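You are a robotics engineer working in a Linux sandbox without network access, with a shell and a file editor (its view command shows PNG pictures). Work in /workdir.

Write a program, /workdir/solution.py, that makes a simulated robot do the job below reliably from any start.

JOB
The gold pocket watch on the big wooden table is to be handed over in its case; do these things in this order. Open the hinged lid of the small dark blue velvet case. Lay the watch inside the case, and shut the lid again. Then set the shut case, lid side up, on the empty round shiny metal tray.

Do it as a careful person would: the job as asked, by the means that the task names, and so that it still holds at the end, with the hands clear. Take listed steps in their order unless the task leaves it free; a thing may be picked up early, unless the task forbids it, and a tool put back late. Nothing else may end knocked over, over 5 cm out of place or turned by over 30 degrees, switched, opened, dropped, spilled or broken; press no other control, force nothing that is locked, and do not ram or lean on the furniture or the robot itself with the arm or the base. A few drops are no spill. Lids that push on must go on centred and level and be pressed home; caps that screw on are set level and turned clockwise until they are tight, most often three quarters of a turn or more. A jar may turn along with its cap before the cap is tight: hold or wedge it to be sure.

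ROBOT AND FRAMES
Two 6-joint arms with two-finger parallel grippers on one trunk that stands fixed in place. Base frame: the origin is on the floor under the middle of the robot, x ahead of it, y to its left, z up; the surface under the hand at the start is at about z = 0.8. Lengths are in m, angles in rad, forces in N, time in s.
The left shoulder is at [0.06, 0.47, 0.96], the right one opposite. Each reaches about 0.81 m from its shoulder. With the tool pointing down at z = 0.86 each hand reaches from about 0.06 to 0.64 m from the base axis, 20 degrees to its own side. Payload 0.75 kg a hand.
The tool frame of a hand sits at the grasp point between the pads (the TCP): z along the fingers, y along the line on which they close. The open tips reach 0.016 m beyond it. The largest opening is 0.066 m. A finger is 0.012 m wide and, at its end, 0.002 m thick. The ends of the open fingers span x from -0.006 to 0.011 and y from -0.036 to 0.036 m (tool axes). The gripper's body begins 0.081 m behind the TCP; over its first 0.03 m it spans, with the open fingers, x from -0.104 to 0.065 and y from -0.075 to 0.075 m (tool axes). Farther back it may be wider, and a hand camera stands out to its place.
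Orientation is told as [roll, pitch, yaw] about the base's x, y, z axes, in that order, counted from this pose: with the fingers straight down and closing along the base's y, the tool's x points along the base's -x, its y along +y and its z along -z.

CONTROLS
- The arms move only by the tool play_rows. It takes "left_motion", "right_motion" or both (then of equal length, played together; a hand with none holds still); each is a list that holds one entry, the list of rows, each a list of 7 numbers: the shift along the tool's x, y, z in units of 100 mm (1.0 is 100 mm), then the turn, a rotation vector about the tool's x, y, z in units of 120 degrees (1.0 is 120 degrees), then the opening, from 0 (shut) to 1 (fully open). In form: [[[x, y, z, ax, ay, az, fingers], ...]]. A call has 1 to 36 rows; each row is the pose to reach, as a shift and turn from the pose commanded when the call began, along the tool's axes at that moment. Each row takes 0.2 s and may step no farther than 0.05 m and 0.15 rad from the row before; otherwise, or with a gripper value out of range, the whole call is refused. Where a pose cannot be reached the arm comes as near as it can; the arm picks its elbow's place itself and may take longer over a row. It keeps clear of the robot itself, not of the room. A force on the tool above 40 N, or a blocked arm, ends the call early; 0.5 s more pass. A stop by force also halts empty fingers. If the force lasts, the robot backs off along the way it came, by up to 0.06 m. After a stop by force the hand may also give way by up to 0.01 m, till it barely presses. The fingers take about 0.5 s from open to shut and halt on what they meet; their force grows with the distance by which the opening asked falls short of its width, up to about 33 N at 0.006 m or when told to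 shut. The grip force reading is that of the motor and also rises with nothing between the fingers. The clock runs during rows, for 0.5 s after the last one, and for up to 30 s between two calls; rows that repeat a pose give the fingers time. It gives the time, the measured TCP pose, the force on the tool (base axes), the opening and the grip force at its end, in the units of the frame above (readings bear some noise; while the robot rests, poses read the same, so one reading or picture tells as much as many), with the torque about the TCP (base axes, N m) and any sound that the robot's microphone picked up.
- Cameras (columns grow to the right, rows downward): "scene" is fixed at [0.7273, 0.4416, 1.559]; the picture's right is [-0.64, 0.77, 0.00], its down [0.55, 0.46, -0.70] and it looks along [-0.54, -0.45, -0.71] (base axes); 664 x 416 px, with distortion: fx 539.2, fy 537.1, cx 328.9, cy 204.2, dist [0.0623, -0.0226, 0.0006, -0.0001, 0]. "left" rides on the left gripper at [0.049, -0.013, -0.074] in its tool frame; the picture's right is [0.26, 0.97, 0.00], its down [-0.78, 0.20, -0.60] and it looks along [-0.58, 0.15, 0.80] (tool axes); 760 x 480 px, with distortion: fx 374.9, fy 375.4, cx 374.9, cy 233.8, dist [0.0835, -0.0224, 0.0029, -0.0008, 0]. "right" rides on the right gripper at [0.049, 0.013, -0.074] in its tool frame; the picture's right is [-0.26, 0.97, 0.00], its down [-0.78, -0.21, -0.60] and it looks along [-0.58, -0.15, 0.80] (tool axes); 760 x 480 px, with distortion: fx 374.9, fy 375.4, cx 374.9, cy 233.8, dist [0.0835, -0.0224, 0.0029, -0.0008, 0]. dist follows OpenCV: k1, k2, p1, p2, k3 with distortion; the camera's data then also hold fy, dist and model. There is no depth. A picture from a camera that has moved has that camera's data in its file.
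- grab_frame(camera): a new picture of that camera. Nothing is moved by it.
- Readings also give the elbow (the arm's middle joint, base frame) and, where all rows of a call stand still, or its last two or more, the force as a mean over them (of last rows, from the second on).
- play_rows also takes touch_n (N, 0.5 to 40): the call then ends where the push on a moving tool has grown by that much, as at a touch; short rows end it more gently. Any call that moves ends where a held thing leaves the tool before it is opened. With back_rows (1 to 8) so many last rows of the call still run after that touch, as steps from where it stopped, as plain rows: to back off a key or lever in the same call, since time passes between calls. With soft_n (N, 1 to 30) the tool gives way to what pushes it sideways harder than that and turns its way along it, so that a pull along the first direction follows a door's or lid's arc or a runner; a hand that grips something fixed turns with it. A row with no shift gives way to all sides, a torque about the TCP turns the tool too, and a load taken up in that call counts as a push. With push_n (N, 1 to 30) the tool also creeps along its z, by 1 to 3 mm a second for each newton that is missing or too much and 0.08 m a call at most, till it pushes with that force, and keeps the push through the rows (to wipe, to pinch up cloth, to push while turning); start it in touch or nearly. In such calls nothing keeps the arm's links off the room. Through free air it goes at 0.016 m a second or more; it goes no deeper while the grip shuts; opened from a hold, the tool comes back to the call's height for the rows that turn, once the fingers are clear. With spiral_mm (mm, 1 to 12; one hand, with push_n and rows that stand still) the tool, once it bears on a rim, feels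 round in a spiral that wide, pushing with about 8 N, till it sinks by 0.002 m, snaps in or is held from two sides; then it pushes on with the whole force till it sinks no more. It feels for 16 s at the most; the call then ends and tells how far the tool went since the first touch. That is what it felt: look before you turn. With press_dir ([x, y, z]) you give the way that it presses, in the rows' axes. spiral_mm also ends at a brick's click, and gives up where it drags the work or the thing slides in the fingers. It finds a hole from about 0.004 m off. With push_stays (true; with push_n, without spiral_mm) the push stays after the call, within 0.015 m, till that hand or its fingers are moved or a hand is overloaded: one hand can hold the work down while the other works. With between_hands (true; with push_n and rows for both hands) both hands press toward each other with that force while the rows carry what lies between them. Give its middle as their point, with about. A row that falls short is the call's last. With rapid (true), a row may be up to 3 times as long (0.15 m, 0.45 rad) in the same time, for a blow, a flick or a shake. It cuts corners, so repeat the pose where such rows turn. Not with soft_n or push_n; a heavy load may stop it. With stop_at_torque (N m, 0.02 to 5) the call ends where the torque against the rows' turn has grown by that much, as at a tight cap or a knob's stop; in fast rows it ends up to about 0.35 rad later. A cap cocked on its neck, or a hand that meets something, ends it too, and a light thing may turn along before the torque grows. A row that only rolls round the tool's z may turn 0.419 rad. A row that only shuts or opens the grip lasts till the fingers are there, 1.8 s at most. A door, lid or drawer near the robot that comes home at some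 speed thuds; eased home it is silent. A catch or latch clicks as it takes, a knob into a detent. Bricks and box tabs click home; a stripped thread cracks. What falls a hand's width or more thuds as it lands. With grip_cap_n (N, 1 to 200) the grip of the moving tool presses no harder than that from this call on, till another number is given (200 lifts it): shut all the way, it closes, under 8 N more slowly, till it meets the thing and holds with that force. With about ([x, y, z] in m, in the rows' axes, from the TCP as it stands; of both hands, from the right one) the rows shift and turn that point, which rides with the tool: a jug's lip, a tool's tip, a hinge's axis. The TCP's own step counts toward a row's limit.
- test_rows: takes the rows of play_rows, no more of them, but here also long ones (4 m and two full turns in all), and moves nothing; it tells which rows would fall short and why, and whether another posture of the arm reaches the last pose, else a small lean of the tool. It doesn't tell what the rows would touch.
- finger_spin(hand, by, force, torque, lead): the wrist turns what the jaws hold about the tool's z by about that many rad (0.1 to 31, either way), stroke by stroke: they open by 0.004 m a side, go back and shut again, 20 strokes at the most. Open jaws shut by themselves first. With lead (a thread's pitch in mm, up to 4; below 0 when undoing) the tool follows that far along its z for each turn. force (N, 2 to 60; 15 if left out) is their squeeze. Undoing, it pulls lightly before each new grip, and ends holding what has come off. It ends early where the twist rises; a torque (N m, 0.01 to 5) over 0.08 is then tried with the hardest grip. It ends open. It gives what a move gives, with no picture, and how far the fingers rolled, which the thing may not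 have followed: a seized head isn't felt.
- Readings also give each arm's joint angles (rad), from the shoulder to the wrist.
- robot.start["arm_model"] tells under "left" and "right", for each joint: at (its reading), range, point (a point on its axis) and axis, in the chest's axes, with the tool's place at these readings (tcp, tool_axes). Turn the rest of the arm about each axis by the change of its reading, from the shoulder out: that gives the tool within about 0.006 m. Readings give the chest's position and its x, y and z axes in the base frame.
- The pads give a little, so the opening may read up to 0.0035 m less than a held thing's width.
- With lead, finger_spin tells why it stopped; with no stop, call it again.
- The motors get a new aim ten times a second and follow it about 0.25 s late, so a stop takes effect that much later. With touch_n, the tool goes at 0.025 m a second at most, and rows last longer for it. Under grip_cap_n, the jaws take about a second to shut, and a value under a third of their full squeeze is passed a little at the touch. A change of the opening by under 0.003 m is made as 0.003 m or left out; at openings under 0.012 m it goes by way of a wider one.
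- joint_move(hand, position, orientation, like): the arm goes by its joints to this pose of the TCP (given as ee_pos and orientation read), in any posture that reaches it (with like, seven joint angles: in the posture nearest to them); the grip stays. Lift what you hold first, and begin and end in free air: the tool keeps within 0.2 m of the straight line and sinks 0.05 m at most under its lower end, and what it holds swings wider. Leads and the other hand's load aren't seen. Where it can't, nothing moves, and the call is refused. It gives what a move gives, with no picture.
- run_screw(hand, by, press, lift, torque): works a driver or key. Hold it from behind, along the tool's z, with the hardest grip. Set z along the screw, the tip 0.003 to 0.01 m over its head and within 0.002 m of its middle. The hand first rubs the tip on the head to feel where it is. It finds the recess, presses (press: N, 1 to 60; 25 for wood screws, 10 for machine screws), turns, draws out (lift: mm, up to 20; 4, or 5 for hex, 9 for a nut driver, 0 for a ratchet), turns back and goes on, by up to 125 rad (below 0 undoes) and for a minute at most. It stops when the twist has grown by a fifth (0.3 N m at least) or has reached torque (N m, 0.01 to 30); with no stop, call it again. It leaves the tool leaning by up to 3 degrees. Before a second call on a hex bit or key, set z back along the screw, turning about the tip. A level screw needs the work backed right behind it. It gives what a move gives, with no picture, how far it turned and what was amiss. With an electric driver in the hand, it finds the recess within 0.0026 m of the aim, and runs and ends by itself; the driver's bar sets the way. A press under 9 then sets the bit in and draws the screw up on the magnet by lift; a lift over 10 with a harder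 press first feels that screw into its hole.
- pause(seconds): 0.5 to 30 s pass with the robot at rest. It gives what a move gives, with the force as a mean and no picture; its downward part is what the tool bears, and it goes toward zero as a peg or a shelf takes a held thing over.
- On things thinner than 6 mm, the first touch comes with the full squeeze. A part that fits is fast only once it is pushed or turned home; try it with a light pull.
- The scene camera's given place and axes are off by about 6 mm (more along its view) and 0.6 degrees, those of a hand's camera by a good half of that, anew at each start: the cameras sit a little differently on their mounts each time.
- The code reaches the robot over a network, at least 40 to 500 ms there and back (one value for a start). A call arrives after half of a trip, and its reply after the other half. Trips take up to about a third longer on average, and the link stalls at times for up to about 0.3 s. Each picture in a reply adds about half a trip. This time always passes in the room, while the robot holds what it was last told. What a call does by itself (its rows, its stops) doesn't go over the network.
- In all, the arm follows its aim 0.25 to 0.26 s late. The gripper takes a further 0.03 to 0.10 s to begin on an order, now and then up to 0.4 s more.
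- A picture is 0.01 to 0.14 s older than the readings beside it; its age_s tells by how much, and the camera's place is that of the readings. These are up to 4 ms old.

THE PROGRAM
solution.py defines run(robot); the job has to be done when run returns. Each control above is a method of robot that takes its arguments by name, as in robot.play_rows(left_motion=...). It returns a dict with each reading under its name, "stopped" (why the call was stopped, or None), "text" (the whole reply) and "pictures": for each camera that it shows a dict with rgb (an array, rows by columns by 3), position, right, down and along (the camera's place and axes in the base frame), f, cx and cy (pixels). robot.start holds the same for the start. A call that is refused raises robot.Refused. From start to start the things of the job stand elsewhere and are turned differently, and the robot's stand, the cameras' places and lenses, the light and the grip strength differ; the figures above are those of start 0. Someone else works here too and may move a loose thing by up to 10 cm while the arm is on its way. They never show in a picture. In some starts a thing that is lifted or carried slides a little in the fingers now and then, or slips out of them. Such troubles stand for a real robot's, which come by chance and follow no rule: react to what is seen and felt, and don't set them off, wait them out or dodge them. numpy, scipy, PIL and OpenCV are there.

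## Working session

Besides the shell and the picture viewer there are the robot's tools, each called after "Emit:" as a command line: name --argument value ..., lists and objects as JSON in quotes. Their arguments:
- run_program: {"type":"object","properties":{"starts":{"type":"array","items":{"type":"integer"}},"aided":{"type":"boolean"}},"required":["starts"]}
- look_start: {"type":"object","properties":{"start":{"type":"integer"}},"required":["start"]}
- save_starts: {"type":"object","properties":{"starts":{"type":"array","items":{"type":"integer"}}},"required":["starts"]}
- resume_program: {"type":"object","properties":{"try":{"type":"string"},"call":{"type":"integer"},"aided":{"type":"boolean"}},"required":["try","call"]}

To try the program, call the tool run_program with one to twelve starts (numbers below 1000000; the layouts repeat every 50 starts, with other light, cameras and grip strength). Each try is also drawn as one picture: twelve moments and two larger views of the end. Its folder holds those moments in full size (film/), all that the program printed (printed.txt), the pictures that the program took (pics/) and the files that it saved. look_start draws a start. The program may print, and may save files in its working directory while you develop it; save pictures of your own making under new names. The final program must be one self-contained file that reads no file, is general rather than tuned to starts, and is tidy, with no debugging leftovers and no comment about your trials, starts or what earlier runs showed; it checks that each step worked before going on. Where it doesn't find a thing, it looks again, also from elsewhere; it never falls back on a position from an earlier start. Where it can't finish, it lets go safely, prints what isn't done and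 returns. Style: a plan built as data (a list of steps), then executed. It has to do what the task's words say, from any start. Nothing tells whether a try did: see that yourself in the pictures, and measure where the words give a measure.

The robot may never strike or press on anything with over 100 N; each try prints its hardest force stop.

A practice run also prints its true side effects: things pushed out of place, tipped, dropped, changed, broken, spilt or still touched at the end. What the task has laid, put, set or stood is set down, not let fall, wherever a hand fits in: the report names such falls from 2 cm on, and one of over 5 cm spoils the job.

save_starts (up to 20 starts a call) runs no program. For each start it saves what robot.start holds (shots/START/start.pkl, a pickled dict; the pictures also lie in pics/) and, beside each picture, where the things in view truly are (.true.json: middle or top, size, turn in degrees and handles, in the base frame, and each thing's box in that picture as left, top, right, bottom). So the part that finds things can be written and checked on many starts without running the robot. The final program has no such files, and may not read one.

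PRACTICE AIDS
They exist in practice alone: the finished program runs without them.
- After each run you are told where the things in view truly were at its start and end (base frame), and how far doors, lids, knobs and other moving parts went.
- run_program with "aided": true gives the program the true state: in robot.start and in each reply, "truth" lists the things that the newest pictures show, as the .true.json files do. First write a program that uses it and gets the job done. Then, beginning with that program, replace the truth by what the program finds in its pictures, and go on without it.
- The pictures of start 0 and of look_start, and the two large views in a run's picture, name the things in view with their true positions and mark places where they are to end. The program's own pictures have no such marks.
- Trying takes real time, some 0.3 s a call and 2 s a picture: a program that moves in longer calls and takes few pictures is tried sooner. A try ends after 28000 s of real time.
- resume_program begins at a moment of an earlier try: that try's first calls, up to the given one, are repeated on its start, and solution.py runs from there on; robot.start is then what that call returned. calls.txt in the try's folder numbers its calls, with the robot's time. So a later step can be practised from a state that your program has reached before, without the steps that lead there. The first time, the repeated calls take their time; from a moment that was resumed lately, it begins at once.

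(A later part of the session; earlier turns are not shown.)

View /workdir/chk/moved.png

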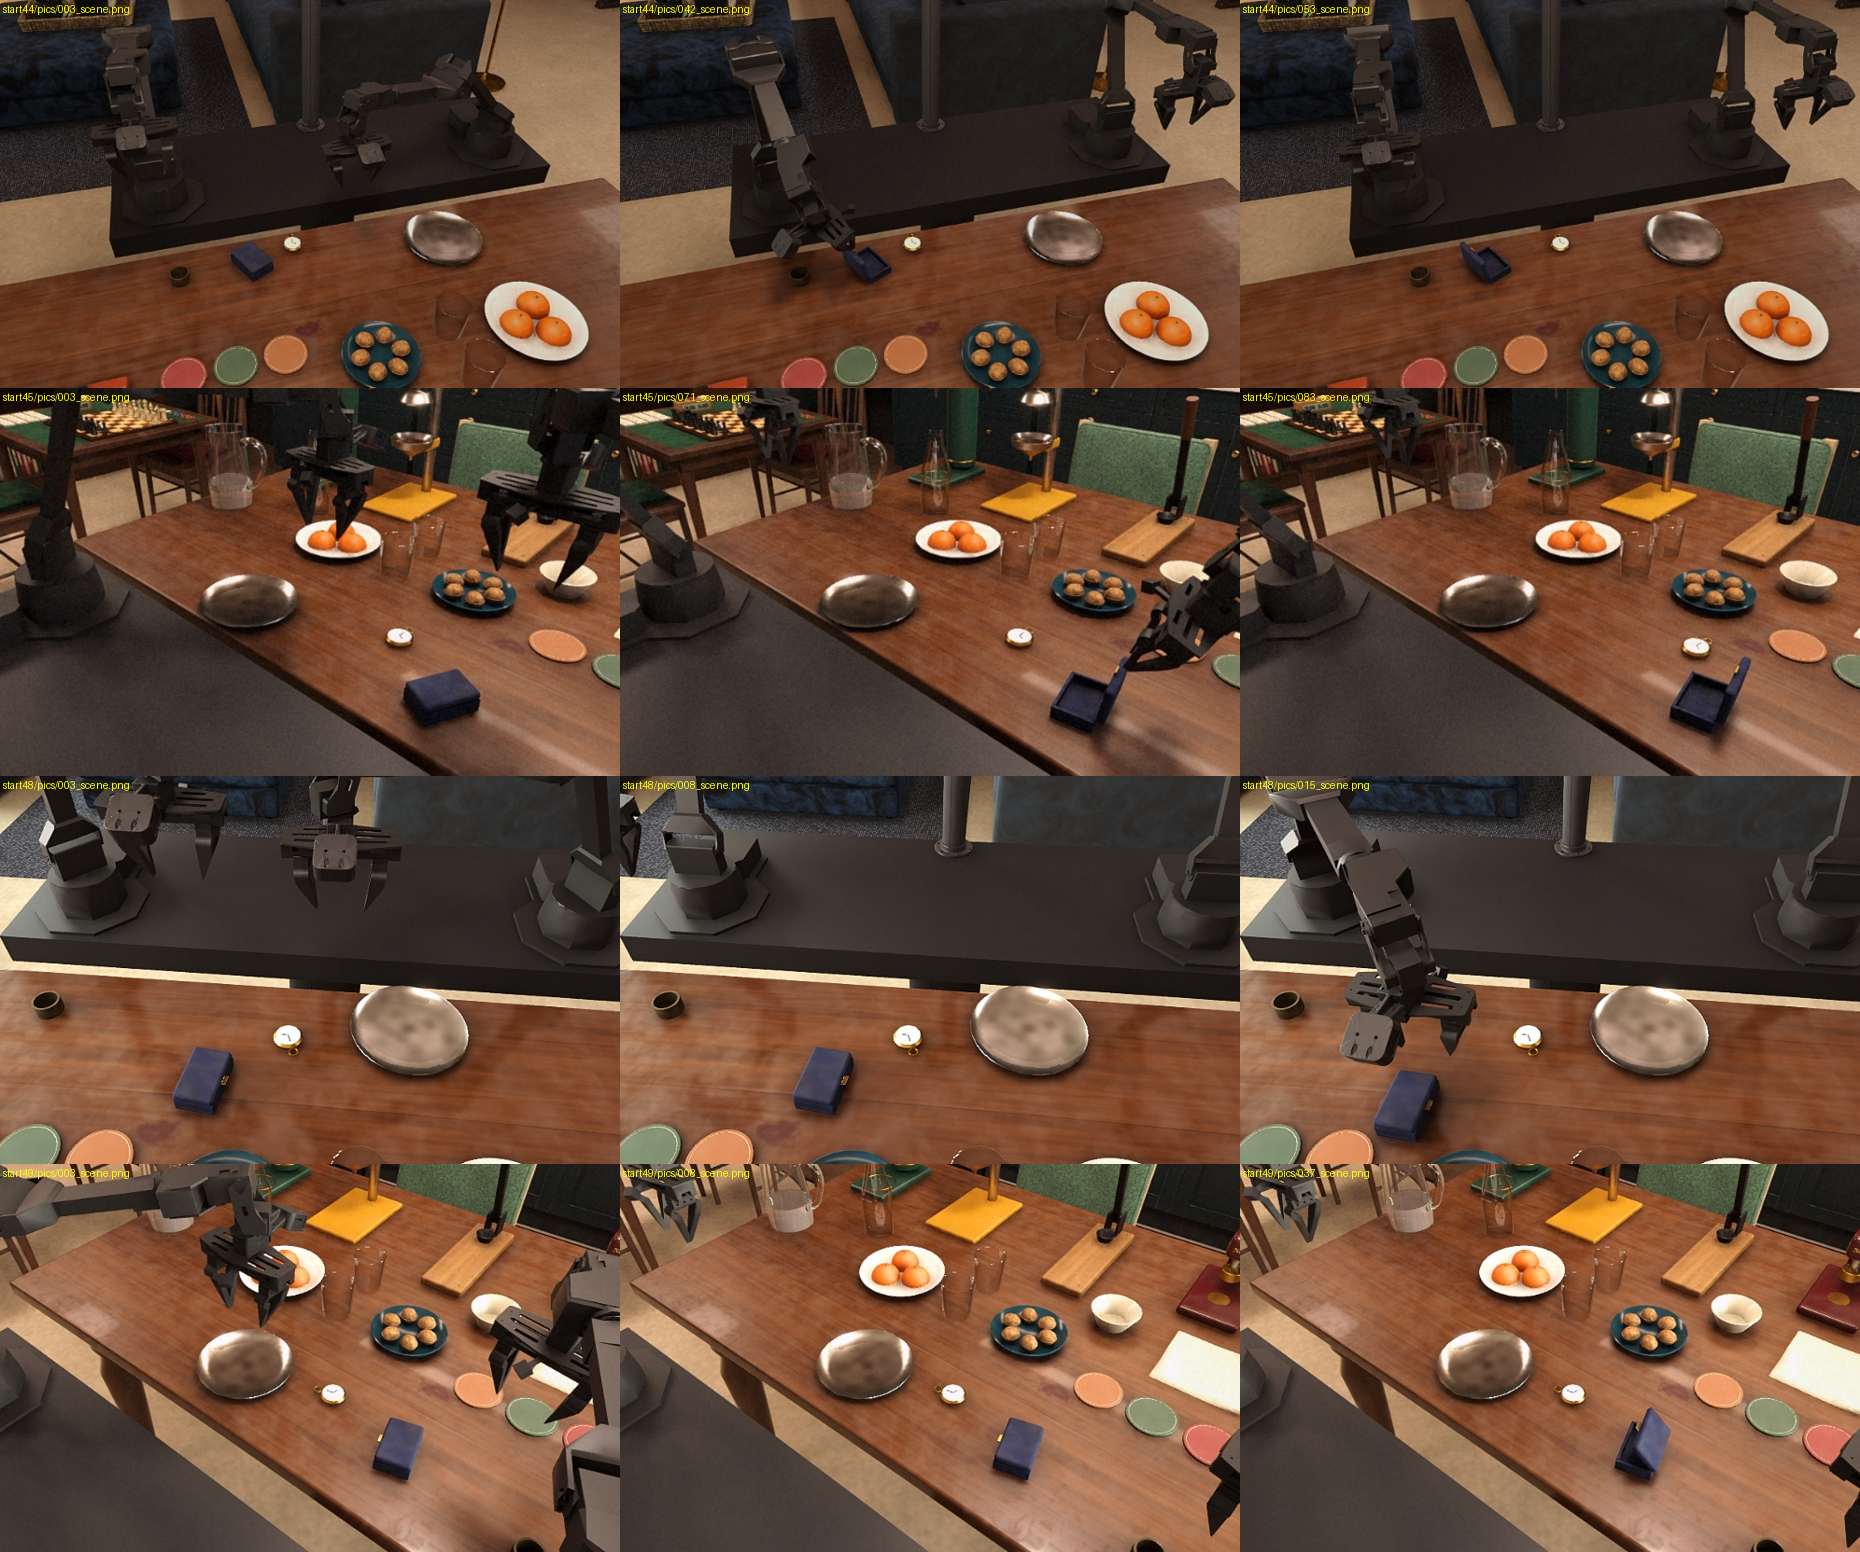

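View /workdir/chk/end.png

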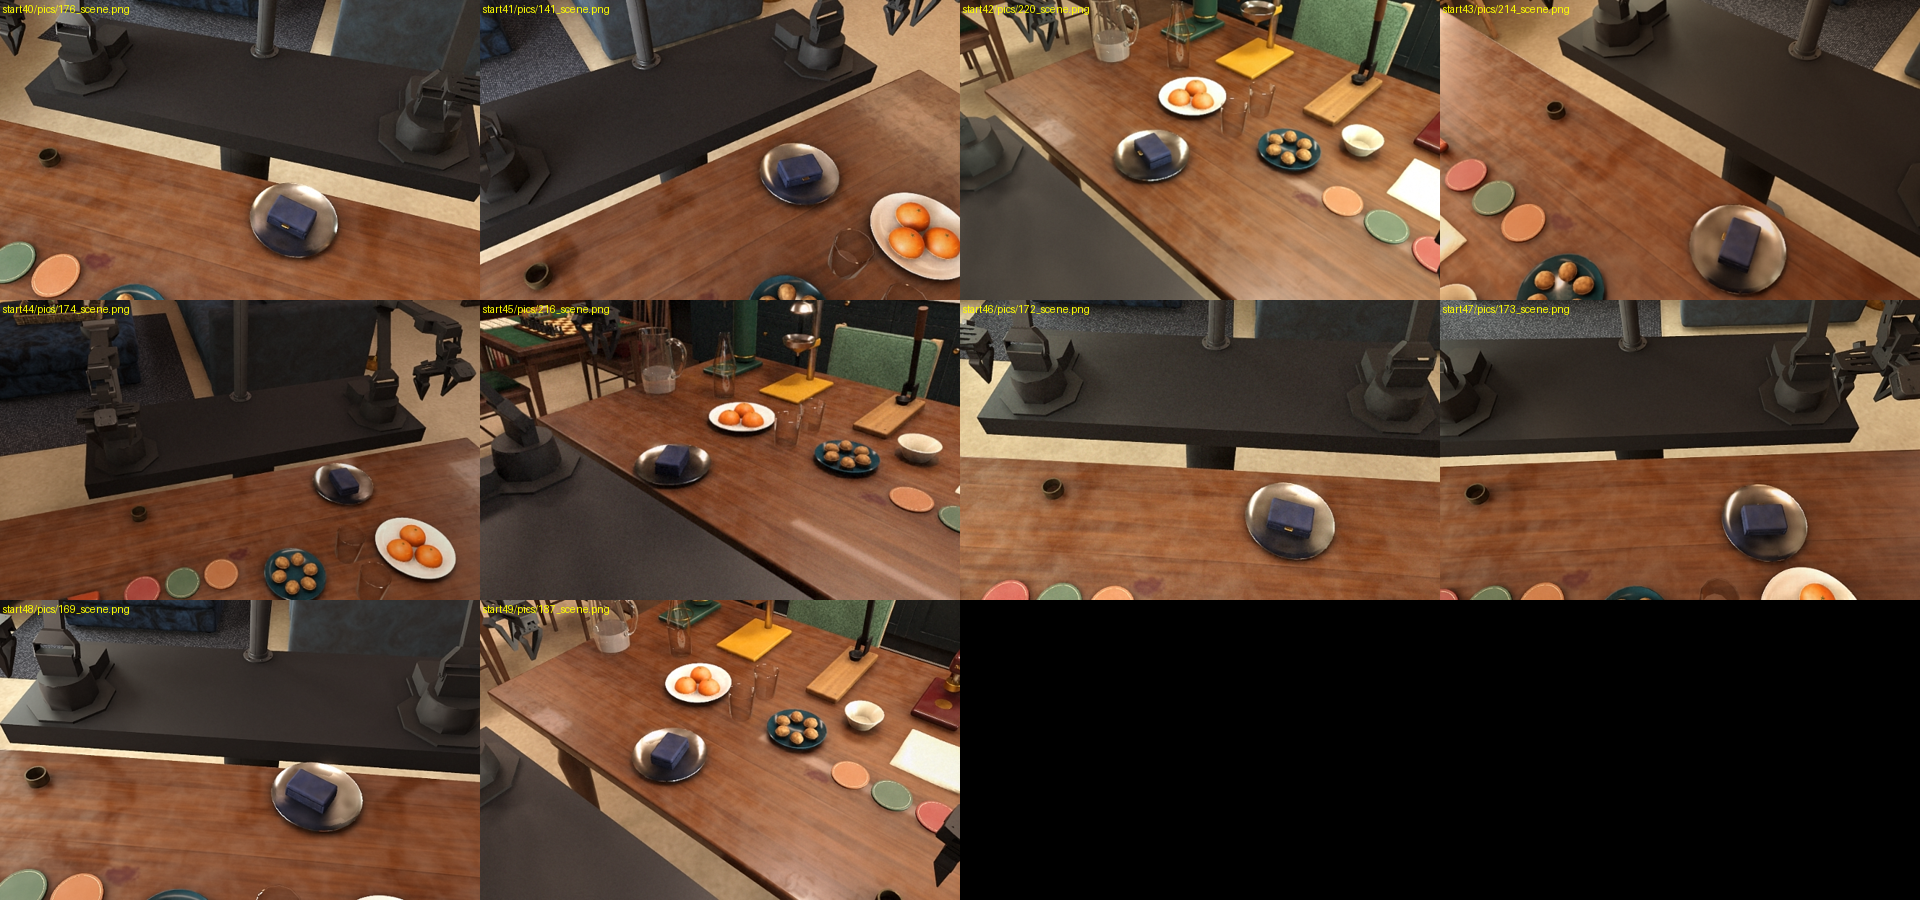

